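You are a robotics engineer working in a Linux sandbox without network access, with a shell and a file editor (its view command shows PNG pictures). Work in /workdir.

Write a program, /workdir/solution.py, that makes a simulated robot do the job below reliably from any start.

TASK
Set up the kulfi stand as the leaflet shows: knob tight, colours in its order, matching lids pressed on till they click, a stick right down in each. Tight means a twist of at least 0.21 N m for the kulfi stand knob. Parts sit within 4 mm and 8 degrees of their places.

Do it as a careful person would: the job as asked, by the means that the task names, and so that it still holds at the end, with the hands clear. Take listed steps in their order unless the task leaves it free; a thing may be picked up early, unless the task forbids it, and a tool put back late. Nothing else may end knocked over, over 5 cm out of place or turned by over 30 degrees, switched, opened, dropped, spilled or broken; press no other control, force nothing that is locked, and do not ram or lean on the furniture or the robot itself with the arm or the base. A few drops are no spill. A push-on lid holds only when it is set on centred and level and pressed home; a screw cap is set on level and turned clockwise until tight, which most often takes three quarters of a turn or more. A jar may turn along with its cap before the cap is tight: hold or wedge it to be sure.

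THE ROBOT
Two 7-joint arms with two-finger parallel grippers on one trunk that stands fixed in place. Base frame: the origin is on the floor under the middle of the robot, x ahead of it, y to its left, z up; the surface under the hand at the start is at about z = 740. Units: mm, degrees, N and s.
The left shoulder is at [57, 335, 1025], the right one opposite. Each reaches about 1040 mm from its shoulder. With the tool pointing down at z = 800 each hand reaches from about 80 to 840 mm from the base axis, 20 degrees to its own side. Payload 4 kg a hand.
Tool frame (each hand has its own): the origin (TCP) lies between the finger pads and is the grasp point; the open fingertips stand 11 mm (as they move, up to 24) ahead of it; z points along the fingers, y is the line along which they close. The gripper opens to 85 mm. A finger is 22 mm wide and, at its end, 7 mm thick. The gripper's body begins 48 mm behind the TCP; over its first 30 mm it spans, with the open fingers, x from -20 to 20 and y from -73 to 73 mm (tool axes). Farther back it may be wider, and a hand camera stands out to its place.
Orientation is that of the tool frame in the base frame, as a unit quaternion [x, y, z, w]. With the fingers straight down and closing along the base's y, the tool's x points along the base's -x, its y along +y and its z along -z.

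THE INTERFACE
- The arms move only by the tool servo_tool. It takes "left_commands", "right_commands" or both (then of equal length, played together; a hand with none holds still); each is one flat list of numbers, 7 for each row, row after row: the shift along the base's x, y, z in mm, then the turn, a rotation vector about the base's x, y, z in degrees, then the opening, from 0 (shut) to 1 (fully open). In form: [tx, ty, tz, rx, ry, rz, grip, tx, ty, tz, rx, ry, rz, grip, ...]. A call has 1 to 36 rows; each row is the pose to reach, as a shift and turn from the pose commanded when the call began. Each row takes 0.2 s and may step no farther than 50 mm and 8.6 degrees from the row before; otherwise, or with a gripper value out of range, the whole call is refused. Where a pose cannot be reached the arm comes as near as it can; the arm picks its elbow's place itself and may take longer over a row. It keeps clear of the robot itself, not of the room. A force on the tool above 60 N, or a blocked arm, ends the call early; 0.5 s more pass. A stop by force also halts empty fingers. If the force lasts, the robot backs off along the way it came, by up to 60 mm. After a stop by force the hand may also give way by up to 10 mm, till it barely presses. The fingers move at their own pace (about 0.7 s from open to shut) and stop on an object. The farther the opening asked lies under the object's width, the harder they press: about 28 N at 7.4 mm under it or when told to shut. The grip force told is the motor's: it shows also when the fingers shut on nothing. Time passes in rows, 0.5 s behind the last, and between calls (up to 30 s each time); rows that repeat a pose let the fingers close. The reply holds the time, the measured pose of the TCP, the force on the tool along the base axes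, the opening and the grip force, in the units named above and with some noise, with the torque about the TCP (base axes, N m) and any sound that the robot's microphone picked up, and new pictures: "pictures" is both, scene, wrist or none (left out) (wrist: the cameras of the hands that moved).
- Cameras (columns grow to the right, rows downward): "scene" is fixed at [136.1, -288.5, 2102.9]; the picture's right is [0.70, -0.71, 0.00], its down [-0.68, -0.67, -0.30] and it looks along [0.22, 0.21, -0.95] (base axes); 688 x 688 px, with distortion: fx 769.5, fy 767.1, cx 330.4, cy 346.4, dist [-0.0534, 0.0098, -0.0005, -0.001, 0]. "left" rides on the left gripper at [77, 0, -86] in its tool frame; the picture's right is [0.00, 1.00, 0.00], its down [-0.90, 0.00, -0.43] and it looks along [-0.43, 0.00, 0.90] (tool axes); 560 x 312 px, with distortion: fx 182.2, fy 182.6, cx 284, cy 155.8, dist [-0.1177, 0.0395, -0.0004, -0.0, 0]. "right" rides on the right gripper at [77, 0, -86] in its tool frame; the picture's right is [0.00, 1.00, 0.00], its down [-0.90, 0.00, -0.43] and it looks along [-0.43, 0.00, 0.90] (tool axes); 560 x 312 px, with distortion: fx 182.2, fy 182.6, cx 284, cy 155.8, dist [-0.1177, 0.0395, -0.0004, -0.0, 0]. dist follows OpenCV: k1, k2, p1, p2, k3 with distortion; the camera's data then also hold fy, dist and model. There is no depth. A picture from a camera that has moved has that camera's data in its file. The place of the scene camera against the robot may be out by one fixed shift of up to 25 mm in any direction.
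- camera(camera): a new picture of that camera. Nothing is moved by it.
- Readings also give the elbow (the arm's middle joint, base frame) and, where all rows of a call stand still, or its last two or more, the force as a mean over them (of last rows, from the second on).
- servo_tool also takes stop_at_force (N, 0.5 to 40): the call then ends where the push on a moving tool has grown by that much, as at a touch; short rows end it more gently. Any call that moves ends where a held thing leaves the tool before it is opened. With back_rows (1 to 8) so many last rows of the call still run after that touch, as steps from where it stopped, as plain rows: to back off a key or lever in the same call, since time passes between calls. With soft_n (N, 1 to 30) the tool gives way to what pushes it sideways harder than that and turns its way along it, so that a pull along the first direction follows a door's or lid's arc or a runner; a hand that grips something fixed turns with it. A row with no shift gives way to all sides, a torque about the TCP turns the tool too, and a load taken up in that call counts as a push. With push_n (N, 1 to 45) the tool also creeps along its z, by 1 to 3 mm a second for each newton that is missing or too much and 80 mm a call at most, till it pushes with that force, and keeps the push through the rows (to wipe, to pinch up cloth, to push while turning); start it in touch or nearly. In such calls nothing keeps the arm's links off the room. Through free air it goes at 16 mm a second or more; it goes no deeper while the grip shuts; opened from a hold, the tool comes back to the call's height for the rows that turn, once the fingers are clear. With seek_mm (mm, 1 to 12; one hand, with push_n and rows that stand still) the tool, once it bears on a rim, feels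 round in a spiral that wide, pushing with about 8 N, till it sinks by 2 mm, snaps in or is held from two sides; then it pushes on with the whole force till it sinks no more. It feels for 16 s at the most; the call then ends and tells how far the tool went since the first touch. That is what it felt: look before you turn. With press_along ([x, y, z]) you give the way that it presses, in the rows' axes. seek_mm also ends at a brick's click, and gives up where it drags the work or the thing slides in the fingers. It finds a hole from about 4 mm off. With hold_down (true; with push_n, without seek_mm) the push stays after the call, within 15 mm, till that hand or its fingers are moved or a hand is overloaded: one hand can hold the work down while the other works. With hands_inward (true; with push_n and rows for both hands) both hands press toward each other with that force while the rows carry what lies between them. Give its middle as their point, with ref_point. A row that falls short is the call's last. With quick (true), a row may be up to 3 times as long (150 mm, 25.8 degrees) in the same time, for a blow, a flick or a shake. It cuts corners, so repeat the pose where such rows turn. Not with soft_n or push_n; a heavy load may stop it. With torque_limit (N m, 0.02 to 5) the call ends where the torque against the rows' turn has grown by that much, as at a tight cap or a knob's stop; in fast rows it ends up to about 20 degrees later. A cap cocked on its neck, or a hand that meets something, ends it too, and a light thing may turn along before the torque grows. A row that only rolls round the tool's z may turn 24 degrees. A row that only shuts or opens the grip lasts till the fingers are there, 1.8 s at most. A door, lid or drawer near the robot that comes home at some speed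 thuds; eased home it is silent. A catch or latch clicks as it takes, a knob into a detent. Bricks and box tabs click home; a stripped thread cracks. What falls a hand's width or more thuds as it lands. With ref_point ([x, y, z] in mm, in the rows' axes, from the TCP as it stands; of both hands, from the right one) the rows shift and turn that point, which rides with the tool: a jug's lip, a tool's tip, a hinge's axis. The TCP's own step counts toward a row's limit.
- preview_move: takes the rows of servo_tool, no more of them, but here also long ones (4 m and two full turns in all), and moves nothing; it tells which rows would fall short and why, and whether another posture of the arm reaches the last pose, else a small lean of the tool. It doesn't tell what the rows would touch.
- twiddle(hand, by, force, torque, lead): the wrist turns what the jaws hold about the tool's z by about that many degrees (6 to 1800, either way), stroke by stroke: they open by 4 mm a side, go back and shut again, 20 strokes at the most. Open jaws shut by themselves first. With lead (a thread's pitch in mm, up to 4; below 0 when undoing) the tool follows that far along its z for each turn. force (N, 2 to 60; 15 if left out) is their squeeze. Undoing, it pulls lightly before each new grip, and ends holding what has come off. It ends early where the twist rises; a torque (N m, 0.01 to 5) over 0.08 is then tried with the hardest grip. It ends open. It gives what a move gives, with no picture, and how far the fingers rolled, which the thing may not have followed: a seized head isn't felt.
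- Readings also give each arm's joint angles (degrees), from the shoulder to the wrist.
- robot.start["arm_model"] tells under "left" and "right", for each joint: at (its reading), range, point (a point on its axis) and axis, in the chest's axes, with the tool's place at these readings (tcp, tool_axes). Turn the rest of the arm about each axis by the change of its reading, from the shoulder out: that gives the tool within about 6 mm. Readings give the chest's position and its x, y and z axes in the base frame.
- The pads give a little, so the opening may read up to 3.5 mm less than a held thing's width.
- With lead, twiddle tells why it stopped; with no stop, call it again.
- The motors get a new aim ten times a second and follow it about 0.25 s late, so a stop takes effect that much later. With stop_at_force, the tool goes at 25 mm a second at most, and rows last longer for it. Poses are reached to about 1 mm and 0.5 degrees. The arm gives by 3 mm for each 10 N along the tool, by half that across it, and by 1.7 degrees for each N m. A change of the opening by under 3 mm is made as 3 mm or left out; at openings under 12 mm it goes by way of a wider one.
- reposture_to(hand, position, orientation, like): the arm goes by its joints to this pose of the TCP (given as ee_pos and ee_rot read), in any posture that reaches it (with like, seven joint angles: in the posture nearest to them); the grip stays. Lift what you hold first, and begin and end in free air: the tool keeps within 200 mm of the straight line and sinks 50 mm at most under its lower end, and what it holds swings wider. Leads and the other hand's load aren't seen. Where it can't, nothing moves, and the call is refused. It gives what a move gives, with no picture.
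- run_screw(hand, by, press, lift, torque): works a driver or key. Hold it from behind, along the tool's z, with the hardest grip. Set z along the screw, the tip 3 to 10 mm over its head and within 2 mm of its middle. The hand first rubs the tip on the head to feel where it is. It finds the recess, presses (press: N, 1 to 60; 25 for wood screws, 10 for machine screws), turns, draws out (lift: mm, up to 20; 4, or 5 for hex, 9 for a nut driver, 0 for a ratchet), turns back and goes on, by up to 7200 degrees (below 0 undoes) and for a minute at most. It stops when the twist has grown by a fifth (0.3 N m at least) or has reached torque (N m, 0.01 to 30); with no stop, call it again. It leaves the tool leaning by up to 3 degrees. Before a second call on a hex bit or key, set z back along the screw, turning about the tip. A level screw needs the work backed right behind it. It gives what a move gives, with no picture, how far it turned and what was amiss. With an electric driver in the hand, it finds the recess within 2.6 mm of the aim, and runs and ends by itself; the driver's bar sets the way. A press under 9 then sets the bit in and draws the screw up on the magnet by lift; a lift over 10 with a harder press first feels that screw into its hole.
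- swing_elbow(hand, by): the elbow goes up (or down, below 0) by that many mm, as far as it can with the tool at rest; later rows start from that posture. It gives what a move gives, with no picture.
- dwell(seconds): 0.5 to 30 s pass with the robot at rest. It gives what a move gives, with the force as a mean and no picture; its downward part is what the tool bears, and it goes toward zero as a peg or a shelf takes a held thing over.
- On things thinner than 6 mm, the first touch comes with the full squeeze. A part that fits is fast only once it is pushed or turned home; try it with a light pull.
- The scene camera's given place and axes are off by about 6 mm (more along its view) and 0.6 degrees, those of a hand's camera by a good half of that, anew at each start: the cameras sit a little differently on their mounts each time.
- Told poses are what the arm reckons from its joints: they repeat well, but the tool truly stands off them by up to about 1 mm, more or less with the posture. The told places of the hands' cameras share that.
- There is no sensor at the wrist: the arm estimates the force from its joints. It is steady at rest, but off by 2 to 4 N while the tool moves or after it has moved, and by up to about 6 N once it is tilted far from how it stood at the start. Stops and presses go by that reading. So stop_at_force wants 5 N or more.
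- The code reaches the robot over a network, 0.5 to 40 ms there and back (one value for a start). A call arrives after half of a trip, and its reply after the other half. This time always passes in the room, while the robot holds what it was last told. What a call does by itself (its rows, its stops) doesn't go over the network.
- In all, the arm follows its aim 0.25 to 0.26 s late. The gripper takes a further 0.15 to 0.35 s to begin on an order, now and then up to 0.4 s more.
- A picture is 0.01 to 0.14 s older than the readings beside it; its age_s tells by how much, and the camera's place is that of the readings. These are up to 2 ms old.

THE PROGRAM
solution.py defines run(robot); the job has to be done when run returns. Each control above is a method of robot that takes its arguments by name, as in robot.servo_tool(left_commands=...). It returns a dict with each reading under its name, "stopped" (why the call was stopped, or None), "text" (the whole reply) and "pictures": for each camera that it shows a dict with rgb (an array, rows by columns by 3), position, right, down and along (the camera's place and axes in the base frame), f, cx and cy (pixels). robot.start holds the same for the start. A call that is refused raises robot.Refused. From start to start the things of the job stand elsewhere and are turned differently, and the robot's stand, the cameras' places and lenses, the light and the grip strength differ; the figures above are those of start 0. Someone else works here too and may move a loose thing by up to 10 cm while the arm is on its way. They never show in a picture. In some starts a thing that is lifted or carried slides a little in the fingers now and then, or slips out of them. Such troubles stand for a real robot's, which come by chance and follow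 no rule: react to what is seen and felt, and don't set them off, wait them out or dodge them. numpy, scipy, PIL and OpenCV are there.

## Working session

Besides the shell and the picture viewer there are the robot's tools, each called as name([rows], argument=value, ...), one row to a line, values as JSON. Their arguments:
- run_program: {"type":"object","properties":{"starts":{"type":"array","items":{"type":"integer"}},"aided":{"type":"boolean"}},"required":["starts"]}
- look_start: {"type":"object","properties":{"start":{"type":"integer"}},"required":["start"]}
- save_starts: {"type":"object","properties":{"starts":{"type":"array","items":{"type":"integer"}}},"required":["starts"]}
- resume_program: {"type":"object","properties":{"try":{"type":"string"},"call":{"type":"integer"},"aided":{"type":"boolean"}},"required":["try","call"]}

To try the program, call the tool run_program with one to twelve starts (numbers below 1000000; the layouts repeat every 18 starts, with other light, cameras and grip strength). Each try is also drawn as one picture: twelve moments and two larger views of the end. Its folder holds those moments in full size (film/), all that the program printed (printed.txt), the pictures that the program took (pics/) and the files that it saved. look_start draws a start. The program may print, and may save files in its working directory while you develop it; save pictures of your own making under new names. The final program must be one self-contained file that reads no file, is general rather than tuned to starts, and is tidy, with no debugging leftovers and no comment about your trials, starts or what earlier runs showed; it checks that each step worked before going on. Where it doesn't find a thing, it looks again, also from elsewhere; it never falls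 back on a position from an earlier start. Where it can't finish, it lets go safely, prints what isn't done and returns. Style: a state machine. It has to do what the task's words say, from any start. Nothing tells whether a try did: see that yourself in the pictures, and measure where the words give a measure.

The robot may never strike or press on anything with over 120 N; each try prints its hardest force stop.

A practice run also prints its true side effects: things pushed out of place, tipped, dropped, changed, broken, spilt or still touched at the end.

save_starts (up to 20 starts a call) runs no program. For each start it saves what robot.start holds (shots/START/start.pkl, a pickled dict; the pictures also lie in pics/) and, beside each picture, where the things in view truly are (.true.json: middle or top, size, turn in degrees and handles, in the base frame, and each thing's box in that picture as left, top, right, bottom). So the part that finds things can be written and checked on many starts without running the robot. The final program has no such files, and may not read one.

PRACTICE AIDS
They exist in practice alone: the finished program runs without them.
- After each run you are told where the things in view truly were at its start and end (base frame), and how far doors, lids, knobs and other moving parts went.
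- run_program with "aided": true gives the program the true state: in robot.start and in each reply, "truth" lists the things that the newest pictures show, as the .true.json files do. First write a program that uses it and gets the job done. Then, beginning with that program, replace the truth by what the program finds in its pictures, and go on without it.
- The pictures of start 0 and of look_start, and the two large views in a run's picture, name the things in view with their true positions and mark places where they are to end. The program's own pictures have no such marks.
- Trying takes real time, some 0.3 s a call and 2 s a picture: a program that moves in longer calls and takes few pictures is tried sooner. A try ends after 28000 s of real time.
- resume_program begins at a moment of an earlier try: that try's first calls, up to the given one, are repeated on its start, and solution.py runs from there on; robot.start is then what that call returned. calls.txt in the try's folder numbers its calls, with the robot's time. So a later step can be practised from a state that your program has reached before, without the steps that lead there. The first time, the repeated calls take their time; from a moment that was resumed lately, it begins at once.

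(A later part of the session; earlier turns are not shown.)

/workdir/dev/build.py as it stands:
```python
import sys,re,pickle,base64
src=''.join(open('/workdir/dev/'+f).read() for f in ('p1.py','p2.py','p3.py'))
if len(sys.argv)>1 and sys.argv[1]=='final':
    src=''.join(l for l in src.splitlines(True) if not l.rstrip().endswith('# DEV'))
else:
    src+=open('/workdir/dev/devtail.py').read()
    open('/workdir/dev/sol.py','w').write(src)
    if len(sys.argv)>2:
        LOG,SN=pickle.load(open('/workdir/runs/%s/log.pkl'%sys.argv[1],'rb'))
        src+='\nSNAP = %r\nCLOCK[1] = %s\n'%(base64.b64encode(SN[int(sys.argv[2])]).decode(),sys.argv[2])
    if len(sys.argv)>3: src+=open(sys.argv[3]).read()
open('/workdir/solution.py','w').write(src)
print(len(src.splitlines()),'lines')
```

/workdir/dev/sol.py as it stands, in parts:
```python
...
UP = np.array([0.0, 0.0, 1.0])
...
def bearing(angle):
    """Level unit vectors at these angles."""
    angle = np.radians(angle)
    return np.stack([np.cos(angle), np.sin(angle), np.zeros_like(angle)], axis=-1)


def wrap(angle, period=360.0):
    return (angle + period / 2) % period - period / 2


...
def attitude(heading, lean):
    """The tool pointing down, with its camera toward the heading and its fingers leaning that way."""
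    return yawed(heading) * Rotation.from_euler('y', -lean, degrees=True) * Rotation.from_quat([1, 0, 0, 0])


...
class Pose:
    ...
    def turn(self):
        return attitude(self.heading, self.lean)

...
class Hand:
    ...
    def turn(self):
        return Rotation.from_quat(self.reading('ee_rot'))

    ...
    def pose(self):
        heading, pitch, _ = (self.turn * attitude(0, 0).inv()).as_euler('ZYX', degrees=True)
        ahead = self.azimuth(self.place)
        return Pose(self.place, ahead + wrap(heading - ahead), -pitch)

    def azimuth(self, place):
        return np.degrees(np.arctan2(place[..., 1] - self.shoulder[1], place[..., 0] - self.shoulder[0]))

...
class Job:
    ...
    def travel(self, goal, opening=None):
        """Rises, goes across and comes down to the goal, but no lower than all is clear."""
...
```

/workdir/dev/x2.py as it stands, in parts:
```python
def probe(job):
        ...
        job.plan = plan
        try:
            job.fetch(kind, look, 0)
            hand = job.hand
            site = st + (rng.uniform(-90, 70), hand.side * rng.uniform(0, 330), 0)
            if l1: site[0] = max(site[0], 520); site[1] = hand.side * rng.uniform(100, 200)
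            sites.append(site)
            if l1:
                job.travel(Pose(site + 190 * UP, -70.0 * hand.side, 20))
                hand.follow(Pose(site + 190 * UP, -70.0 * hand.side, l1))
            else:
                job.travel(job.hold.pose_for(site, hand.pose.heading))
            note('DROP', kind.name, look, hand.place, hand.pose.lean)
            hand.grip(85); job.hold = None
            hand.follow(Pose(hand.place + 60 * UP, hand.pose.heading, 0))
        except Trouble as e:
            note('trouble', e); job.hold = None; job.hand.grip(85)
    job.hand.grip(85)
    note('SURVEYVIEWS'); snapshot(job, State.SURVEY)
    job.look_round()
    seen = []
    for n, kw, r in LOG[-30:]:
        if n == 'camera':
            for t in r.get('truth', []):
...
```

run_program(starts=[0,1,2,3,4,5], aided=true)

```text
start 0: the program ran to its end; ended at 96 s after 54 calls; force stops 0; side effects: none; picture: runs/017_start0/film.png
truly, at the start (base frame, mm): kulfi stand middle [540.0, -43.0, 780.0], turned -93.0 degrees; holed kulfi plate middle [541.0, 195.0, 748.0], turned -96.0 degrees; filled kulfi mould middle [353.0, 32.0, 782.0], turned 2.0 degrees; kulfi stick middle [679.0, -265.0, 813.0], turned -118.0 degrees; filled kulfi mould middle [452.0, 352.0, 782.0], turned 150.0 degrees; kulfi stick middle [662.0, -302.0, 813.0], turned -118.0 degrees; filled kulfi mould middle [279.0, 263.0, 782.0], turned 107.0 degrees; kulfi stick middle [642.0, -336.0, 813.0], turned -118.0 degrees; filled kulfi mould middle [352.0, 271.0, 782.0], turned 136.0 degrees; kulfi stick middle [624.0, -372.0, 813.0], turned -118.0 degrees; filled kulfi mould middle [320.0, 168.0, 782.0], turned 44.0 degrees; kulfi stick middle [605.0, -408.0, 813.0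], turned -118.0 degrees; filled kulfi mould middle [395.0, 140.0, 782.0], turned 69.0 degrees; kulfi stick middle [585.0, -442.0, 813.0], turned -118.0 degrees; kulfi stand knob middle [391.0, -119.0, 753.0], turned -119.0 degrees; kulfi mould lid middle [343.0, -427.0, 749.0], turned -40.0 degrees
truly, at the end (base frame, mm): kulfi stand middle [540.0, -43.0, 780.0], turned -93.0 degrees; holed kulfi plate middle [541.0, 195.0, 748.0], turned -96.0 degrees; filled kulfi mould middle [353.0, 32.0, 782.0], turned 2.0 degrees; kulfi stick middle [679.0, -265.0, 813.0], turned -118.0 degrees; filled kulfi mould middle [452.0, 352.0, 782.0], turned 150.0 degrees; kulfi stick middle [662.0, -302.0, 813.0], turned -118.0 degrees; filled kulfi mould middle [279.0, 263.0, 782.0], turned 107.0 degrees; kulfi stick middle [642.0, -336.0, 813.0], turned -118.0 degrees; filled kulfi mould middle [352.0, 271.0, 782.0], turned 136.0 degrees; kulfi stick middle [624.0, -372.0, 813.0], turned -118.0 degrees; filled kulfi mould middle [320.0, 168.0, 782.0], turned 44.0 degrees; kulfi stick middle [605.0, -408.0, 813.0], turned -118.0 degrees; filled kulfi mould middle [395.0, 140.0, 782.0], turned 69.0 degrees; kulfi stick middle [585.0, -442.0, 813.0], turned -118.0 degrees; kulfi stand knob middle [391.0, -119.0, 753.0], turned -119.0 degrees; kulfi mould lid middle [343.0, -427.0, 749.0], turned -40.0 degrees
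solution.py:1335: UserWarning: Gimbal lock detected. Setting third angle to zero since it is not possible to uniquely determine all angles.
  Job(Logged(robot)).run()
^^^^^^^^^^^^^^^^^^^^^^^^^^^^^^^^^
               for pose in chunk], **options)
               ^^^^^^^^^^^^^^^^^^^^^^^^^^^^^^
  File "solution.py", line 580, in send
    self.reply = self.robot.servo_tool(**{f'{self.name}_commands': rows.ravel().tolist()}, **options)
                 ~~~~~~~~~~~~~~~~~~~~~^^^^^^^^^^^^^^^^^^^^^^^^^^^^^^^^^^^^^^^^^^^^^^^^^^^^^^^^^^^^^^^
  File "solution.py", line 1317, in call
    r = getattr(s.robot, name)(**kw)
           ~~~~~~~~~~~~^^
Refused: row 1 steps farther than a row can; nothing moved

start 1: the program ran to its end; ended at 127 s after 62 calls; force stops 0; side effects: none; picture: runs/017_start1/film.png
truly, at the start (base frame, mm): kulfi stand middle [576.0, 39.0, 780.0], turned -95.0 degrees; holed kulfi plate middle [674.0, 364.0, 748.0], turned 9.0 degrees; filled kulfi mould middle [487.0, 317.0, 782.0], turned -163.0 degrees; kulfi stick middle [720.0, -71.0, 813.0], turned -76.0 degrees; filled kulfi mould middle [779.0, 57.0, 782.0], turned -166.0 degrees; kulfi stick middle [732.0, -110.0, 813.0], turned -76.0 degrees; filled kulfi mould middle [420.0, 312.0, 782.0], turned -169.0 degrees; kulfi stick middle [740.0, -149.0, 813.0], turned -76.0 degrees; filled kulfi mould middle [440.0, 404.0, 782.0], turned -18.0 degrees; kulfi stick middle [752.0, -188.0, 813.0], turned -76.0 degrees; filled kulfi mould middle [521.0, 201.0, 782.0], turned -128.0 degrees; kulfi stick middle [761.0, -227.0, 813.0], turned -76.0 degrees; filled kulfi mould middle [434.0, 163.0, 782.0], turned -3.0 degrees; kulfi stick middle [769.0, -265.0, 813.0],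 turned -76.0 degrees; kulfi stand knob middle [408.0, -47.0, 753.0], turned -126.0 degrees; kulfi mould lid middle [448.0, -268.0, 749.0], turned -164.0 degrees
truly, at the end (base frame, mm): kulfi stand middle [576.0, 39.0, 780.0], turned -95.0 degrees; holed kulfi plate middle [674.0, 364.0, 748.0], turned 9.0 degrees; filled kulfi mould middle [487.0, 317.0, 782.0], turned -163.0 degrees; kulfi stick middle [720.0, -71.0, 813.0], turned -76.0 degrees; filled kulfi mould middle [779.0, 57.0, 782.0], turned -166.0 degrees; kulfi stick middle [732.0, -110.0, 813.0], turned -76.0 degrees; filled kulfi mould middle [420.0, 312.0, 782.0], turned -169.0 degrees; kulfi stick middle [740.0, -149.0, 813.0], turned -76.0 degrees; filled kulfi mould middle [440.0, 404.0, 782.0], turned -18.0 degrees; kulfi stick middle [752.0, -188.0, 813.0], turned -76.0 degrees; filled kulfi mould middle [521.0, 201.0, 782.0], turned -128.0 degrees; kulfi stick middle [761.0, -227.0, 813.0], turned -76.0 degrees; filled kulfi mould middle [434.0, 163.0, 782.0], turned -3.0 degrees; kulfi stick middle [769.0, -265.0, 813.0], turned -76.0 degrees; kulfi stand knob middle [712.0, 125.0, 755.0], turned -2.0 degrees; kulfi mould lid middle [448.0, -268.0, 749.0], turned -164.0 degrees
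solution.py:1335: UserWarning: Gimbal lock detected. Setting third angle to zero since it is not possible to uniquely determine all angles.
  Job(Logged(robot)).run()
solution.py:1374: UserWarning: Gimbal lock detected. Setting third angle to zero since it is not possible to uniquely determine all angles.
  hand.follow(Pose(hand.place + 60 * UP, hand.pose.heading, 0))
^^^^^^^^^^^^^^^^^^^^^^^^^^^^^^^^^
               for pose in chunk], **options)
               ^^^^^^^^^^^^^^^^^^^^^^^^^^^^^^
  File "solution.py", line 580, in send
    self.reply = self.robot.servo_tool(**{f'{self.name}_commands': rows.ravel().tolist()}, **options)
                 ~~~~~~~~~~~~~~~~~~~~~^^^^^^^^^^^^^^^^^^^^^^^^^^^^^^^^^^^^^^^^^^^^^^^^^^^^^^^^^^^^^^^
  File "solution.py", line 1317, in call
    r = getattr(s.robot, name)(**kw)
           ~~~~~~~~~~~~^^
Refused: row 1 steps farther than a row can; nothing moved

start 2: the program ran to its end; ended at 101 s after 47 calls; force stops 0; side effects: none; picture: runs/017_start2/film.png
truly, at the start (base frame, mm): kulfi stand middle [603.0, -18.0, 780.0], turned -90.0 degrees; holed kulfi plate middle [718.0, 204.0, 748.0], turned 176.0 degrees; filled kulfi mould middle [414.0, 174.0, 782.0], turned -176.0 degrees; kulfi stick middle [681.0, -160.0, 813.0], turned -72.0 degrees; filled kulfi mould middle [533.0, 205.0, 782.0], turned -89.0 degrees; kulfi stick middle [695.0, -198.0, 813.0], turned -72.0 degrees; filled kulfi mould middle [491.0, 385.0, 782.0], turned -24.0 degrees; kulfi stick middle [706.0, -236.0, 813.0], turned -72.0 degrees; filled kulfi mould middle [464.0, 72.0, 782.0], turned 143.0 degrees; kulfi stick middle [720.0, -274.0, 813.0], turned -72.0 degrees; filled kulfi mould middle [418.0, -80.0, 782.0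], turned 93.0 degrees; kulfi stick middle [733.0, -312.0, 813.0], turned -72.0 degrees; filled kulfi mould middle [386.0, -215.0, 782.0], turned -147.0 degrees; kulfi stick middle [743.0, -350.0, 813.0], turned -72.0 degrees; kulfi stand knob middle [475.0, -99.0, 753.0], turned -80.0 degrees; kulfi mould lid middle [449.0, -313.0, 749.0], turned -73.0 degrees
truly, at the end (base frame, mm): kulfi stand middle [603.0, -18.0, 780.0], turned -90.0 degrees; holed kulfi plate middle [718.0, 204.0, 748.0], turned 176.0 degrees; filled kulfi mould middle [414.0, 174.0, 782.0], turned -176.0 degrees; kulfi stick middle [681.0, -160.0, 813.0], turned -72.0 degrees; filled kulfi mould middle [533.0, 205.0, 782.0], turned -89.0 degrees; kulfi stick middle [695.0, -198.0, 813.0], turned -72.0 degrees; filled kulfi mould middle [491.0, 385.0, 782.0], turned -24.0 degrees; kulfi stick middle [706.0, -236.0, 813.0], turned -72.0 degrees; filled kulfi mould middle [464.0, 72.0, 782.0], turned 143.0 degrees; kulfi stick middle [720.0, -274.0, 813.0], turned -72.0 degrees; filled kulfi mould middle [418.0, -80.0, 782.0], turned 93.0 degrees; kulfi stick middle [733.0, -312.0, 813.0], turned -72.0 degrees; filled kulfi mould middle [386.0, -215.0, 782.0], turned -147.0 degrees; kulfi stick middle [743.0, -350.0, 813.0], turned -72.0 degrees; kulfi stand knob middle [819.0, 429.0, 753.0], turned -117.0 degrees; kulfi mould lid middle [449.0, -313.0, 749.0], turned -73.0 degrees
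solution.py:1335: UserWarning: Gimbal lock detected. Setting third angle to zero since it is not possible to uniquely determine all angles.
  Job(Logged(robot)).run()
solution.py:1374: UserWarning: Gimbal lock detected. Setting third angle to zero since it is not possible to uniquely determine all angles.
  hand.follow(Pose(hand.place + 60 * UP, hand.pose.heading, 0))
^^^^^^^^^^^^^^^^^^^^^^^^^^^^^^^^^
               for pose in chunk], **options)
               ^^^^^^^^^^^^^^^^^^^^^^^^^^^^^^
  File "solution.py", line 580, in send
    self.reply = self.robot.servo_tool(**{f'{self.name}_commands': rows.ravel().tolist()}, **options)
                 ~~~~~~~~~~~~~~~~~~~~~^^^^^^^^^^^^^^^^^^^^^^^^^^^^^^^^^^^^^^^^^^^^^^^^^^^^^^^^^^^^^^^
  File "solution.py", line 1317, in call
    r = getattr(s.robot, name)(**kw)
           ~~~~~~~~~~~~^^
Refused: row 1 steps farther than a row can; nothing moved

start 3: the program ran to its end; ended at 137 s after 70 calls; force stops 0; side effects: none; picture: runs/017_start3/film.png
truly, at the start (base frame, mm): kulfi stand middle [512.0, -76.0, 780.0], turned -92.0 degrees; holed kulfi plate middle [566.0, 153.0, 748.0], turned -75.0 degrees; filled kulfi mould middle [355.0, 80.0, 782.0], turned -106.0 degrees; kulfi stick middle [617.0, -269.0, 813.0], turned -86.0 degrees; filled kulfi mould middle [314.0, -60.0, 782.0], turned 16.0 degrees; kulfi stick middle [621.0, -309.0, 813.0], turned -86.0 degrees; filled kulfi mould middle [473.0, 308.0, 782.0], turned 93.0 degrees; kulfi stick middle [623.0, -349.0, 813.0], turned -86.0 degrees; filled kulfi mould middle [406.0, 164.0, 782.0], turned 86.0 degrees; kulfi stick middle [628.0, -389.0, 813.0], turned -86.0 degrees; filled kulfi mould middle [360.0, 285.0, 782.0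], turned 90.0 degrees; kulfi stick middle [631.0, -429.0, 813.0], turned -86.0 degrees; filled kulfi mould middle [339.0, 181.0, 782.0], turned 96.0 degrees; kulfi stick middle [632.0, -468.0, 813.0], turned -86.0 degrees; kulfi stand knob middle [380.0, -175.0, 753.0], turned 11.0 degrees; kulfi mould lid middle [412.0, -453.0, 749.0], turned -14.0 degrees
truly, at the end (base frame, mm): kulfi stand middle [512.0, -76.0, 780.0], turned -92.0 degrees; holed kulfi plate middle [566.0, 153.0, 748.0], turned -75.0 degrees; filled kulfi mould middle [355.0, 80.0, 782.0], turned -106.0 degrees; kulfi stick middle [617.0, -269.0, 813.0], turned -86.0 degrees; filled kulfi mould middle [314.0, -60.0, 782.0], turned 16.0 degrees; kulfi stick middle [621.0, -309.0, 813.0], turned -86.0 degrees; filled kulfi mould middle [473.0, 308.0, 782.0], turned 93.0 degrees; kulfi stick middle [623.0, -349.0, 813.0], turned -86.0 degrees; filled kulfi mould middle [406.0, 165.0, 782.0], turned 86.0 degrees; kulfi stick middle [628.0, -389.0, 813.0], turned -86.0 degrees; filled kulfi mould middle [360.0, 285.0, 782.0], turned 90.0 degrees; kulfi stick middle [631.0, -429.0, 813.0], turned -86.0 degrees; filled kulfi mould middle [339.0, 181.0, 782.0], turned 96.0 degrees; kulfi stick middle [632.0, -468.0, 813.0], turned -86.0 degrees; kulfi stand knob middle [420.0, 130.0, 755.0], turned -30.0 degrees; kulfi mould lid middle [412.0, -453.0, 749.0], turned -14.0 degrees
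solution.py:1335: UserWarning: Gimbal lock detected. Setting third angle to zero since it is not possible to uniquely determine all angles.
  Job(Logged(robot)).run()
solution.py:1374: UserWarning: Gimbal lock detected. Setting third angle to zero since it is not possible to uniquely determine all angles.
  hand.follow(Pose(hand.place + 60 * UP, hand.pose.heading, 0))
^^^^^^^^^^^^^^^^^^^^^^^^^^^^^^^^^
               for pose in chunk], **options)
               ^^^^^^^^^^^^^^^^^^^^^^^^^^^^^^
  File "solution.py", line 580, in send
    self.reply = self.robot.servo_tool(**{f'{self.name}_commands': rows.ravel().tolist()}, **options)
                 ~~~~~~~~~~~~~~~~~~~~~^^^^^^^^^^^^^^^^^^^^^^^^^^^^^^^^^^^^^^^^^^^^^^^^^^^^^^^^^^^^^^^
  File "solution.py", line 1317, in call
    r = getattr(s.robot, name)(**kw)
           ~~~~~~~~~~~~^^
Refused: row 1 steps farther than a row can; nothing moved

start 4: the program ran to its end; ended at 76 s after 36 calls; force stops 0; side effects: none; picture: runs/017_start4/film.png
truly, at the start (base frame, mm): kulfi stand middle [566.0, 57.0, 780.0], turned -84.0 degrees; holed kulfi plate middle [716.0, 323.0, 748.0], turned -38.0 degrees; filled kulfi mould middle [456.0, 209.0, 782.0], turned -80.0 degrees; kulfi stick middle [742.0, -158.0, 813.0], turned -122.0 degrees; filled kulfi mould middle [444.0, 273.0, 782.0], turned 86.0 degrees; kulfi stick middle [721.0, -193.0, 813.0], turned -122.0 degrees; filled kulfi mould middle [358.0, 373.0, 782.0], turned 147.0 degrees; kulfi stick middle [699.0, -225.0, 813.0], turned -122.0 degrees; filled kulfi mould middle [434.0, 417.0, 782.0], turned 85.0 degrees; kulfi stick middle [679.0, -261.0, 813.0], turned -122.0 degrees; filled kulfi mould middle [476.0, 346.0, 782.0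], turned -22.0 degrees; kulfi stick middle [657.0, -294.0, 813.0], turned -122.0 degrees; filled kulfi mould middle [352.0, 41.0, 782.0], turned 93.0 degrees; kulfi stick middle [635.0, -327.0, 813.0], turned -122.0 degrees; kulfi stand knob middle [385.0, 101.0, 753.0], turned -20.0 degrees; kulfi mould lid middle [396.0, -304.0, 749.0], turned -110.0 degrees
truly, at the end (base frame, mm): kulfi stand middle [566.0, 57.0, 780.0], turned -84.0 degrees; holed kulfi plate middle [716.0, 323.0, 748.0], turned -38.0 degrees; filled kulfi mould middle [456.0, 209.0, 782.0], turned -80.0 degrees; kulfi stick middle [742.0, -158.0, 813.0], turned -122.0 degrees; filled kulfi mould middle [444.0, 273.0, 782.0], turned 86.0 degrees; kulfi stick middle [721.0, -193.0, 813.0], turned -122.0 degrees; filled kulfi mould middle [358.0, 373.0, 782.0], turned 147.0 degrees; kulfi stick middle [699.0, -225.0, 813.0], turned -122.0 degrees; filled kulfi mould middle [434.0, 417.0, 782.0], turned 85.0 degrees; kulfi stick middle [679.0, -261.0, 813.0], turned -122.0 degrees; filled kulfi mould middle [476.0, 346.0, 782.0], turned -22.0 degrees; kulfi stick middle [657.0, -294.0, 813.0], turned -122.0 degrees; filled kulfi mould middle [352.0, 41.0, 782.0], turned 93.0 degrees; kulfi stick middle [635.0, -327.0, 813.0], turned -122.0 degrees; kulfi stand knob middle [594.0, 376.0, 759.0], turned -178.0 degrees; kulfi mould lid middle [396.0, -304.0, 749.0], turned -110.0 degrees
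^^^^^^^^^^^^^^^^^^^^^^^^^^^^^^^^^
               for pose in chunk], **options)
               ^^^^^^^^^^^^^^^^^^^^^^^^^^^^^^
  File "solution.py", line 580, in send
    self.reply = self.robot.servo_tool(**{f'{self.name}_commands': rows.ravel().tolist()}, **options)
                 ~~~~~~~~~~~~~~~~~~~~~^^^^^^^^^^^^^^^^^^^^^^^^^^^^^^^^^^^^^^^^^^^^^^^^^^^^^^^^^^^^^^^
  File "solution.py", line 1317, in call
    r = getattr(s.robot, name)(**kw)
           ~~~~~~~~~~~~^^
Refused: row 1 steps farther than a row can; nothing moved

start 5: the program ran to its end; ended at 87 s after 41 calls; force stops 0; side effects: none; picture: runs/017_start5/film.png
truly, at the start (base frame, mm): kulfi stand middle [446.0, 80.0, 780.0], turned -91.0 degrees; holed kulfi plate middle [568.0, 344.0, 748.0], turned 172.0 degrees; filled kulfi mould middle [321.0, 328.0, 782.0], turned 3.0 degrees; kulfi stick middle [599.0, -1.0, 813.0], turned -81.0 degrees; filled kulfi mould middle [398.0, 469.0, 782.0], turned 118.0 degrees; kulfi stick middle [607.0, -41.0, 813.0], turned -81.0 degrees; filled kulfi mould middle [389.0, 353.0, 782.0], turned 88.0 degrees; kulfi stick middle [611.0, -80.0, 813.0], turned -81.0 degrees; filled kulfi mould middle [246.0, 326.0, 782.0], turned -90.0 degrees; kulfi stick middle [619.0, -120.0, 813.0], turned -81.0 degrees; filled kulfi mould middle [380.0, 241.0, 782.0], turned -56.0 degrees; kulfi stick middle [625.0, -159.0, 813.0], turned -81.0 degrees; filled kulfi mould middle [273.0, 188.0, 782.0], turned -136.0 degrees; kulfi stick middle [630.0, -199.0, 813.0], turned -81.0 degrees; kulfi stand knob middle [264.0, 117.0, 753.0], turned 157.0 degrees; kulfi mould lid middle [301.0, -275.0, 749.0], turned 122.0 degrees
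truly, at the end (base frame, mm): kulfi stand middle [446.0, 80.0, 780.0], turned -91.0 degrees; holed kulfi plate middle [568.0, 344.0, 748.0], turned 172.0 degrees; filled kulfi mould middle [321.0, 328.0, 782.0], turned 3.0 degrees; kulfi stick middle [599.0, -1.0, 813.0], turned -81.0 degrees; filled kulfi mould middle [398.0, 469.0, 782.0], turned 118.0 degrees; kulfi stick middle [607.0, -41.0, 813.0], turned -81.0 degrees; filled kulfi mould middle [389.0, 353.0, 782.0], turned 88.0 degrees; kulfi stick middle [612.0, -80.0, 813.0], turned -81.0 degrees; filled kulfi mould middle [246.0, 326.0, 782.0], turned -90.0 degrees; kulfi stick middle [619.0, -120.0, 813.0], turned -81.0 degrees; filled kulfi mould middle [380.0, 241.0, 782.0], turned -56.0 degrees; kulfi stick middle [625.0, -159.0, 813.0], turned -81.0 degrees; filled kulfi mould middle [273.0, 188.0, 782.0], turned -136.0 degrees; kulfi stick middle [630.0, -199.0, 813.0], turned -81.0 degrees; kulfi stand knob middle [567.0, -222.0, 758.0], turned 148.0 degrees; kulfi mould lid middle [301.0, -275.0, 749.0], turned 122.0 degrees
^^^^^^^^^^^^^^^^^^^^^^^^^^^^^^^^^
               for pose in chunk], **options)
               ^^^^^^^^^^^^^^^^^^^^^^^^^^^^^^
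  File "solution.py", line 580, in send
    self.reply = self.robot.servo_tool(**{f'{self.name}_commands': rows.ravel().tolist()}, **options)
                 ~~~~~~~~~~~~~~~~~~~~~^^^^^^^^^^^^^^^^^^^^^^^^^^^^^^^^^^^^^^^^^^^^^^^^^^^^^^^^^^^^^^^
  File "solution.py", line 1317, in call
    r = getattr(s.robot, name)(**kw)
           ~~~~~~~~~~~~^^
Refused: row 1 steps farther than a row can; nothing moved
```

```bash
cd /workdir/dev; python - <<'EOF'
s=open('p2.py').read()
old=s[s.index("        heading, pitch, _ = "):s.index("    def azimuth")]
new='''        closing, fingers = self.turn.as_matrix().T[1:]
        ahead = self.azimuth(self.place)
        heading = ahead + wrap(math.degrees(math.atan2(closing[0], -closing[1])) - ahead)
        return Pose(self.place, heading, math.degrees(math.atan2(fingers @ bearing(heading), -fingers[2])))

'''
s=s.replace(old,new)
open('p2.py','w').write(s)
s=open('x2.py').read()
s=s.replace("site + 190 * UP, -70.0 * hand.side, l1","site + 150 * UP, -70.0 * hand.side, l1").replace("job.travel(Pose(site + 190 * UP, -70.0 * hand.side, 20))","job.travel(Pose(site + 150 * UP, -70.0 * hand.side, 20))").replace("except Trouble as e","except (Trouble, job.robot.Refused) as e")
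open('x2.py','w').write(s)
EOF
python build.py && cat x2.py >> /workdir/solution.py; python - <<'EOF'
import sys; sys.path.insert(0,'/workdir/dev')
from sol import *
for h,l in ((30,20),(-100,95),(170,-50)):
    t=attitude(h,l); c,f=t.as_matrix().T[1:]
    hh=math.degrees(math.atan2(c[0],-c[1])); print(hh, math.degrees(math.atan2(f@bearing(hh),-f[2])))
EOF
```

```text
1343 lines
30.000000000000004 20.0
-100.0 95.0
170.0 -50.00000000000001
```

run_program(starts=[0,1,2,3,4,5], aided=true)

```text
start 0: the program ran to its end; ended at 243 s after 147 calls; force stops 0; side effects: none; picture: runs/018_start0/film.png
truly, at the start (base frame, mm): kulfi stand middle [540.0, -43.0, 780.0], turned -93.0 degrees; holed kulfi plate middle [541.0, 195.0, 748.0], turned -96.0 degrees; filled kulfi mould middle [353.0, 32.0, 782.0], turned 2.0 degrees; kulfi stick middle [679.0, -265.0, 813.0], turned -118.0 degrees; filled kulfi mould middle [452.0, 352.0, 782.0], turned 150.0 degrees; kulfi stick middle [662.0, -302.0, 813.0], turned -118.0 degrees; filled kulfi mould middle [279.0, 263.0, 782.0], turned 107.0 degrees; kulfi stick middle [642.0, -336.0, 813.0], turned -118.0 degrees; filled kulfi mould middle [352.0, 271.0, 782.0], turned 136.0 degrees; kulfi stick middle [624.0, -372.0, 813.0], turned -118.0 degrees; filled kulfi mould middle [320.0, 168.0, 782.0], turned 44.0 degrees; kulfi stick middle [605.0, -408.0, 813.0], turned -118.0 degrees; filled kulfi mould middle [395.0, 140.0, 782.0], turned 69.0 degrees; kulfi stick middle [585.0, -442.0, 813.0], turned -118.0 degrees; kulfi stand knob middle [391.0, -119.0, 753.0], turned -119.0 degrees; kulfi mould lid middle [343.0, -427.0, 749.0], turned -40.0 degrees
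truly, at the end (base frame, mm): kulfi stand middle [540.0, -43.0, 780.0], turned -93.0 degrees; holed kulfi plate middle [541.0, 195.0, 748.0], turned -96.0 degrees; filled kulfi mould middle [542.0, -187.0, 762.0], turned 32.0 degrees; kulfi stick middle [544.0, -182.0, 743.0], turned -70.0 degrees; filled kulfi mould middle [452.0, 352.0, 782.0], turned 150.0 degrees; kulfi stick middle [611.0, -247.0, 765.0], turned 117.0 degrees; filled kulfi mould middle [279.0, 263.0, 782.0], turned 107.0 degrees; kulfi stick middle [541.0, -137.0, 743.0], turned -80.0 degrees; filled kulfi mould middle [352.0, 271.0, 782.0], turned 136.0 degrees; kulfi stick middle [623.0, -371.0, 813.0], turned -118.0 degrees; filled kulfi mould middle [320.0, 168.0, 782.0], turned 44.0 degrees; kulfi stick middle [604.0, -406.0, 813.0], turned -118.0 degrees; filled kulfi mould middle [395.0, 140.0, 782.0], turned 69.0 degrees; kulfi stick middle [585.0, -442.0, 813.0], turned -118.0 degrees; kulfi stand knob middle [391.0, -119.0, 753.0], turned -119.0 degrees; kulfi mould lid middle [343.0, -427.0, 749.0], turned -40.0 degrees
Traceback (most recent call last):
  File "solution.py", line 1336, in run
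    Job(Logged(robot)).run()
    ~~~~~~~~~~~~~~~~~~~~~~^^
  File "solution.py", line 1379, in probe
    note('SURVEYVIEWS'); snapshot(job, State.SURVEY)
                         ~~~~~~~~^^^^^^^^^^^^^^^^^^^
  File "solution.py", line 1291, in snapshot
    f = io.BytesIO(); Pk(f).dump((job.__dict__, state.name)); SNAPS[CLOCK[1]] = f.getvalue()
                      ~~~~~~~~~~^^^^^^^^^^^^^^^^^^^^^^^^^^^^
AttributeError: Can't get local object 'probe.<locals>.plan'

start 1: the program ran to its end; ended at 253 s after 141 calls; force stops 0; side effects: none; picture: runs/018_start1/film.png
truly, at the start (base frame, mm): kulfi stand middle [576.0, 39.0, 780.0], turned -95.0 degrees; holed kulfi plate middle [674.0, 364.0, 748.0], turned 9.0 degrees; filled kulfi mould middle [487.0, 317.0, 782.0], turned -163.0 degrees; kulfi stick middle [720.0, -71.0, 813.0], turned -76.0 degrees; filled kulfi mould middle [779.0, 57.0, 782.0], turned -166.0 degrees; kulfi stick middle [732.0, -110.0, 813.0], turned -76.0 degrees; filled kulfi mould middle [420.0, 312.0, 782.0], turned -169.0 degrees; kulfi stick middle [740.0, -149.0, 813.0], turned -76.0 degrees; filled kulfi mould middle [440.0, 404.0, 782.0], turned -18.0 degrees; kulfi stick middle [752.0, -188.0, 813.0], turned -76.0 degrees; filled kulfi mould middle [521.0, 201.0, 782.0], turned -128.0 degrees; kulfi stick middle [761.0, -227.0, 813.0], turned -76.0 degrees; filled kulfi mould middle [434.0, 163.0, 782.0], turned -3.0 degrees; kulfi stick middle [769.0, -265.0, 813.0], turned -76.0 degrees; kulfi stand knob middle [408.0, -47.0, 753.0], turned -126.0 degrees; kulfi mould lid middle [448.0, -268.0, 749.0], turned -164.0 degrees
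truly, at the end (base frame, mm): kulfi stand middle [576.0, 39.0, 780.0], turned -95.0 degrees; holed kulfi plate middle [674.0, 364.0, 748.0], turned 9.0 degrees; filled kulfi mould middle [559.0, 68.0, 790.0], turned -164.0 degrees; kulfi stick middle [582.0, -269.0, 743.0], turned -166.0 degrees; filled kulfi mould middle [779.0, 57.0, 782.0], turned -166.0 degrees; kulfi stick middle [597.0, -192.0, 743.0], turned -112.0 degrees; filled kulfi mould middle [420.0, 312.0, 782.0], turned -169.0 degrees; kulfi stick middle [617.0, -291.0, 743.0], turned 175.0 degrees; filled kulfi mould middle [440.0, 404.0, 782.0], turned -18.0 degrees; kulfi stick middle [750.0, -188.0, 813.0], turned -76.0 degrees; filled kulfi mould middle [521.0, 201.0, 782.0], turned -128.0 degrees; kulfi stick middle [760.0, -226.0, 813.0], turned -76.0 degrees; filled kulfi mould middle [434.0, 163.0, 782.0], turned -3.0 degrees; kulfi stick middle [769.0, -265.0, 813.0], turned -76.0 degrees; kulfi stand knob middle [703.0, 318.0, 756.0], turned -132.0 degrees; kulfi mould lid middle [448.0, -268.0, 749.0], turned -164.0 degrees
Traceback (most recent call last):
  File "solution.py", line 1336, in run
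    Job(Logged(robot)).run()
    ~~~~~~~~~~~~~~~~~~~~~~^^
  File "solution.py", line 1379, in probe
    note('SURVEYVIEWS'); snapshot(job, State.SURVEY)
                         ~~~~~~~~^^^^^^^^^^^^^^^^^^^
  File "solution.py", line 1291, in snapshot
    f = io.BytesIO(); Pk(f).dump((job.__dict__, state.name)); SNAPS[CLOCK[1]] = f.getvalue()
                      ~~~~~~~~~~^^^^^^^^^^^^^^^^^^^^^^^^^^^^
AttributeError: Can't get local object 'probe.<locals>.plan'

start 2: the program ran to its end; ended at 259 s after 139 calls; force stops 0; side effects: ku knob on the floor; picture: runs/018_start2/film.png
truly, at the start (base frame, mm): kulfi stand middle [603.0, -18.0, 780.0], turned -90.0 degrees; holed kulfi plate middle [718.0, 204.0, 748.0], turned 176.0 degrees; filled kulfi mould middle [414.0, 174.0, 782.0], turned -176.0 degrees; kulfi stick middle [681.0, -160.0, 813.0], turned -72.0 degrees; filled kulfi mould middle [533.0, 205.0, 782.0], turned -89.0 degrees; kulfi stick middle [695.0, -198.0, 813.0], turned -72.0 degrees; filled kulfi mould middle [491.0, 385.0, 782.0], turned -24.0 degrees; kulfi stick middle [706.0, -236.0, 813.0], turned -72.0 degrees; filled kulfi mould middle [464.0, 72.0, 782.0], turned 143.0 degrees; kulfi stick middle [720.0, -274.0, 813.0], turned -72.0 degrees; filled kulfi mould middle [418.0, -80.0, 782.0], turned 93.0 degrees; kulfi stick middle [733.0, -312.0, 813.0], turned -72.0 degrees; filled kulfi mould middle [386.0, -215.0, 782.0], turned -147.0 degrees; kulfi stick middle [743.0, -350.0, 813.0], turned -72.0 degrees; kulfi stand knob middle [475.0, -99.0, 753.0], turned -80.0 degrees; kulfi mould lid middle [449.0, -313.0, 749.0], turned -73.0 degrees
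truly, at the end (base frame, mm): kulfi stand middle [603.0, -18.0, 780.0], turned -90.0 degrees; holed kulfi plate middle [718.0, 204.0, 748.0], turned 176.0 degrees; filled kulfi mould middle [414.0, 174.0, 782.0], turned -176.0 degrees; kulfi stick middle [649.0, -327.0, 763.0], turned -79.0 degrees; filled kulfi mould middle [533.0, 205.0, 782.0], turned -89.0 degrees; kulfi stick middle [665.0, -109.0, 771.0], turned -31.0 degrees; filled kulfi mould middle [491.0, 385.0, 782.0], turned -24.0 degrees; kulfi stick middle [606.0, -376.0, 743.0], turned -119.0 degrees; filled kulfi mould middle [598.0, -297.0, 758.0], turned -73.0 degrees; kulfi stick middle [718.0, -274.0, 813.0], turned -72.0 degrees; filled kulfi mould middle [423.0, -86.0, 758.0], turned 140.0 degrees; kulfi stick middle [731.0, -312.0, 813.0], turned -72.0 degrees; filled kulfi mould middle [386.0, -215.0, 782.0], turned -147.0 degrees; kulfi stick middle [743.0, -350.0, 813.0], turned -72.0 degrees; kulfi mould lid middle [449.0, -313.0, 749.0], turned -73.0 degrees; kulfi mould lid middle [506.0, 128.0, 749.0], turned 150.0 degrees
Traceback (most recent call last):
  File "solution.py", line 1336, in run
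    Job(Logged(robot)).run()
    ~~~~~~~~~~~~~~~~~~~~~~^^
  File "solution.py", line 1379, in probe
    note('SURVEYVIEWS'); snapshot(job, State.SURVEY)
                         ~~~~~~~~^^^^^^^^^^^^^^^^^^^
  File "solution.py", line 1291, in snapshot
    f = io.BytesIO(); Pk(f).dump((job.__dict__, state.name)); SNAPS[CLOCK[1]] = f.getvalue()
                      ~~~~~~~~~~^^^^^^^^^^^^^^^^^^^^^^^^^^^^
AttributeError: Can't get local object 'probe.<locals>.plan'

start 3: the program ran to its end; ended at 234 s after 129 calls; force stops 0; side effects: none; picture: runs/018_start3/film.png
truly, at the start (base frame, mm): kulfi stand middle [512.0, -76.0, 780.0], turned -92.0 degrees; holed kulfi plate middle [566.0, 153.0, 748.0], turned -75.0 degrees; filled kulfi mould middle [355.0, 80.0, 782.0], turned -106.0 degrees; kulfi stick middle [617.0, -269.0, 813.0], turned -86.0 degrees; filled kulfi mould middle [314.0, -60.0, 782.0], turned 16.0 degrees; kulfi stick middle [621.0, -309.0, 813.0], turned -86.0 degrees; filled kulfi mould middle [473.0, 308.0, 782.0], turned 93.0 degrees; kulfi stick middle [623.0, -349.0, 813.0], turned -86.0 degrees; filled kulfi mould middle [406.0, 164.0, 782.0], turned 86.0 degrees; kulfi stick middle [628.0, -389.0, 813.0], turned -86.0 degrees; filled kulfi mould middle [360.0, 285.0, 782.0], turned 90.0 degrees; kulfi stick middle [631.0, -429.0, 813.0], turned -86.0 degrees; filled kulfi mould middle [339.0, 181.0, 782.0], turned 96.0 degrees; kulfi stick middle [632.0, -468.0, 813.0], turned -86.0 degrees; kulfi stand knob middle [380.0, -175.0, 753.0], turned 11.0 degrees; kulfi mould lid middle [412.0, -453.0, 749.0], turned -14.0 degrees
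truly, at the end (base frame, mm): kulfi stand middle [512.0, -76.0, 780.0], turned -92.0 degrees; holed kulfi plate middle [566.0, 153.0, 748.0], turned -74.0 degrees; filled kulfi mould middle [496.0, -290.0, 782.0], turned -104.0 degrees; kulfi stick middle [470.0, -368.0, 743.0], turned -6.0 degrees; filled kulfi mould middle [314.0, -60.0, 782.0], turned 16.0 degrees; kulfi stick middle [511.0, -379.0, 746.0], turned -110.0 degrees; filled kulfi mould middle [473.0, 308.0, 782.0], turned 93.0 degrees; kulfi stick middle [557.0, -35.0, 755.0], turned -16.0 degrees; filled kulfi mould middle [406.0, 164.0, 782.0], turned 86.0 degrees; kulfi stick middle [627.0, -389.0, 813.0], turned -86.0 degrees; filled kulfi mould middle [360.0, 285.0, 782.0], turned 90.0 degrees; kulfi stick middle [631.0, -429.0, 813.0], turned -86.0 degrees; filled kulfi mould middle [339.0, 181.0, 782.0], turned 96.0 degrees; kulfi stick middle [632.0, -469.0, 813.0], turned -86.0 degrees; kulfi stand knob middle [497.0, 165.0, 758.0], turned 51.0 degrees; kulfi mould lid middle [412.0, -453.0, 749.0], turned -14.0 degrees
Traceback (most recent call last):
  File "solution.py", line 1336, in run
    Job(Logged(robot)).run()
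    ~~~~~~~~~~~~~~~~~~~~~~^^
  File "solution.py", line 1379, in probe
    note('SURVEYVIEWS'); snapshot(job, State.SURVEY)
                         ~~~~~~~~^^^^^^^^^^^^^^^^^^^
  File "solution.py", line 1291, in snapshot
    f = io.BytesIO(); Pk(f).dump((job.__dict__, state.name)); SNAPS[CLOCK[1]] = f.getvalue()
                      ~~~~~~~~~~^^^^^^^^^^^^^^^^^^^^^^^^^^^^
AttributeError: Can't get local object 'probe.<locals>.plan'

start 4: the program ran to its end; ended at 243 s after 140 calls; force stops 0; side effects: none; picture: runs/018_start4/film.png
truly, at the start (base frame, mm): kulfi stand middle [566.0, 57.0, 780.0], turned -84.0 degrees; holed kulfi plate middle [716.0, 323.0, 748.0], turned -38.0 degrees; filled kulfi mould middle [456.0, 209.0, 782.0], turned -80.0 degrees; kulfi stick middle [742.0, -158.0, 813.0], turned -122.0 degrees; filled kulfi mould middle [444.0, 273.0, 782.0], turned 86.0 degrees; kulfi stick middle [721.0, -193.0, 813.0], turned -122.0 degrees; filled kulfi mould middle [358.0, 373.0, 782.0], turned 147.0 degrees; kulfi stick middle [699.0, -225.0, 813.0], turned -122.0 degrees; filled kulfi mould middle [434.0, 417.0, 782.0], turned 85.0 degrees; kulfi stick middle [679.0, -261.0, 813.0], turned -122.0 degrees; filled kulfi mould middle [476.0, 346.0, 782.0], turned -22.0 degrees; kulfi stick middle [657.0, -294.0, 813.0], turned -122.0 degrees; filled kulfi mould middle [352.0, 41.0, 782.0], turned 93.0 degrees; kulfi stick middle [635.0, -327.0, 813.0], turned -122.0 degrees; kulfi stand knob middle [385.0, 101.0, 753.0], turned -20.0 degrees; kulfi mould lid middle [396.0, -304.0, 749.0], turned -110.0 degrees
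truly, at the end (base frame, mm): kulfi stand middle [566.0, 57.0, 780.0], turned -84.0 degrees; holed kulfi plate middle [716.0, 323.0, 748.0], turned -38.0 degrees; filled kulfi mould middle [456.0, 209.0, 782.0], turned -80.0 degrees; kulfi stick middle [490.0, -311.0, 743.0], turned -4.0 degrees; filled kulfi mould middle [444.0, 273.0, 782.0], turned 86.0 degrees; kulfi stick middle [432.0, -118.0, 743.0], turned -158.0 degrees; filled kulfi mould middle [358.0, 373.0, 782.0], turned 147.0 degrees; kulfi stick middle [628.0, -15.0, 749.0], turned -134.0 degrees; filled kulfi mould middle [500.0, 247.0, 758.0], turned 163.0 degrees; kulfi stick middle [677.0, -259.0, 813.0], turned -122.0 degrees; filled kulfi mould middle [476.0, 346.0, 782.0], turned -22.0 degrees; kulfi stick middle [656.0, -293.0, 813.0], turned -122.0 degrees; filled kulfi mould middle [352.0, 41.0, 782.0], turned 93.0 degrees; kulfi stick middle [635.0, -327.0, 813.0], turned -122.0 degrees; kulfi stand knob middle [778.0, 66.0, 753.0], turned 160.0 degrees; kulfi mould lid middle [396.0, -304.0, 749.0], turned -110.0 degrees
Traceback (most recent call last):
  File "solution.py", line 1336, in run
    Job(Logged(robot)).run()
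    ~~~~~~~~~~~~~~~~~~~~~~^^
  File "solution.py", line 1379, in probe
    note('SURVEYVIEWS'); snapshot(job, State.SURVEY)
                         ~~~~~~~~^^^^^^^^^^^^^^^^^^^
  File "solution.py", line 1291, in snapshot
    f = io.BytesIO(); Pk(f).dump((job.__dict__, state.name)); SNAPS[CLOCK[1]] = f.getvalue()
                      ~~~~~~~~~~^^^^^^^^^^^^^^^^^^^^^^^^^^^^
AttributeError: Can't get local object 'probe.<locals>.plan'

start 5: the program ran to its end; ended at 240 s after 143 calls; force stops 0; side effects: none; picture: runs/018_start5/film.png
truly, at the start (base frame, mm): kulfi stand middle [446.0, 80.0, 780.0], turned -91.0 degrees; holed kulfi plate middle [568.0, 344.0, 748.0], turned 172.0 degrees; filled kulfi mould middle [321.0, 328.0, 782.0], turned 3.0 degrees; kulfi stick middle [599.0, -1.0, 813.0], turned -81.0 degrees; filled kulfi mould middle [398.0, 469.0, 782.0], turned 118.0 degrees; kulfi stick middle [607.0, -41.0, 813.0], turned -81.0 degrees; filled kulfi mould middle [389.0, 353.0, 782.0], turned 88.0 degrees; kulfi stick middle [611.0, -80.0, 813.0], turned -81.0 degrees; filled kulfi mould middle [246.0, 326.0, 782.0], turned -90.0 degrees; kulfi stick middle [619.0, -120.0, 813.0], turned -81.0 degrees; filled kulfi mould middle [380.0, 241.0, 782.0], turned -56.0 degrees; kulfi stick middle [625.0, -159.0, 813.0], turned -81.0 degrees; filled kulfi mould middle [273.0, 188.0, 782.0], turned -136.0 degrees; kulfi stick middle [630.0, -199.0, 813.0], turned -81.0 degrees; kulfi stand knob middle [264.0, 117.0, 753.0], turned 157.0 degrees; kulfi mould lid middle [301.0, -275.0, 749.0], turned 122.0 degrees
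truly, at the end (base frame, mm): kulfi stand middle [446.0, 80.0, 780.0], turned -91.0 degrees; holed kulfi plate middle [568.0, 344.0, 748.0], turned 172.0 degrees; filled kulfi mould middle [321.0, 328.0, 782.0], turned 3.0 degrees; kulfi stick middle [447.0, -133.0, 743.0], turned -137.0 degrees; filled kulfi mould middle [398.0, 469.0, 782.0], turned 118.0 degrees; kulfi stick middle [493.0, -43.0, 743.0], turned -113.0 degrees; filled kulfi mould middle [389.0, 353.0, 782.0], turned 88.0 degrees; kulfi stick middle [417.0, -50.0, 743.0], turned -117.0 degrees; filled kulfi mould middle [247.0, 327.0, 782.0], turned -92.0 degrees; kulfi stick middle [618.0, -120.0, 813.0], turned -81.0 degrees; filled kulfi mould middle [380.0, 241.0, 782.0], turned -56.0 degrees; kulfi stick middle [624.0, -160.0, 813.0], turned -81.0 degrees; filled kulfi mould middle [273.0, 188.0, 782.0], turned -136.0 degrees; kulfi stick middle [630.0, -199.0, 813.0], turned -81.0 degrees; kulfi stand knob middle [325.0, -200.0, 753.0], turned 148.0 degrees; kulfi mould lid middle [301.0, -275.0, 749.0], turned 122.0 degrees
Traceback (most recent call last):
  File "solution.py", line 1336, in run
    Job(Logged(robot)).run()
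    ~~~~~~~~~~~~~~~~~~~~~~^^
  File "solution.py", line 1379, in probe
    note('SURVEYVIEWS'); snapshot(job, State.SURVEY)
                         ~~~~~~~~^^^^^^^^^^^^^^^^^^^
  File "solution.py", line 1291, in snapshot
    f = io.BytesIO(); Pk(f).dump((job.__dict__, state.name)); SNAPS[CLOCK[1]] = f.getvalue()
                      ~~~~~~~~~~^^^^^^^^^^^^^^^^^^^^^^^^^^^^
AttributeError: Can't get local object 'probe.<locals>.plan'
```

```bash
cd /workdir/dev; sed -i "s/    job.hand.grip(85)\n    note('SURVEYVIEWS')/XX/; s/note('SURVEYVIEWS'); snapshot/del job.plan; note('SURVEYVIEWS'); snapshot/" x2.py; grep -n "SURVEYVIEWS" x2.py; for k in 0 1 2 3 4 5; do grep -h "DROP\|trouble" ../runs/018_start$k/notes.txt | cut -c1-70 | awk '{printf "%s %s %s| ", $3,$4,$5}'; echo; done; ls ../runs/018_start0/film | head -20
```

```text
36:    del job.plan; note('SURVEYVIEWS'); snapshot(job, State.SURVEY)
trouble the knob| DROP lid pink| DROP lid green| DROP lid yellow| DROP lid pink| DROP lid green| DROP stick wood| DROP stick wood| DROP stick wood| DROP mould yellow| trouble the mould| 
DROP knob dark| DROP lid pink| DROP lid green| DROP lid yellow| DROP lid pink| DROP lid green| DROP stick wood| DROP stick wood| DROP stick wood| DROP mould yellow| trouble the mould| 
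DROP knob dark| DROP lid pink| DROP lid green| DROP lid yellow| DROP lid pink| DROP lid green| DROP stick wood| DROP stick wood| DROP stick wood| DROP mould yellow| DROP mould green| 
DROP knob dark| DROP lid pink| DROP lid green| DROP lid yellow| DROP lid pink| DROP lid green| DROP stick wood| DROP stick wood| DROP stick wood| DROP mould yellow| trouble the mould| 
DROP knob dark| DROP lid pink| DROP lid green| trouble the lid| DROP lid pink| DROP lid green| DROP stick wood| DROP stick wood| DROP stick wood| DROP mould yellow| trouble the mould| 
DROP knob dark| DROP lid pink| DROP lid green| DROP lid yellow| DROP lid pink| DROP lid green| DROP stick wood| DROP stick wood| DROP stick wood| DROP mould yellow| trouble the mould| 
00_0s.png
01_16s.png
02_32s.png
03_52s.png
04_74s.png
05_93s.png
06_108s.png
07_130s.png
08_155s.png
09_184s.png
10_208s.png
11_243s.png
```

```bash
cd /workdir/dev; python build.py && cat x2.py >> /workdir/solution.py
```

```text
1343 lines
```

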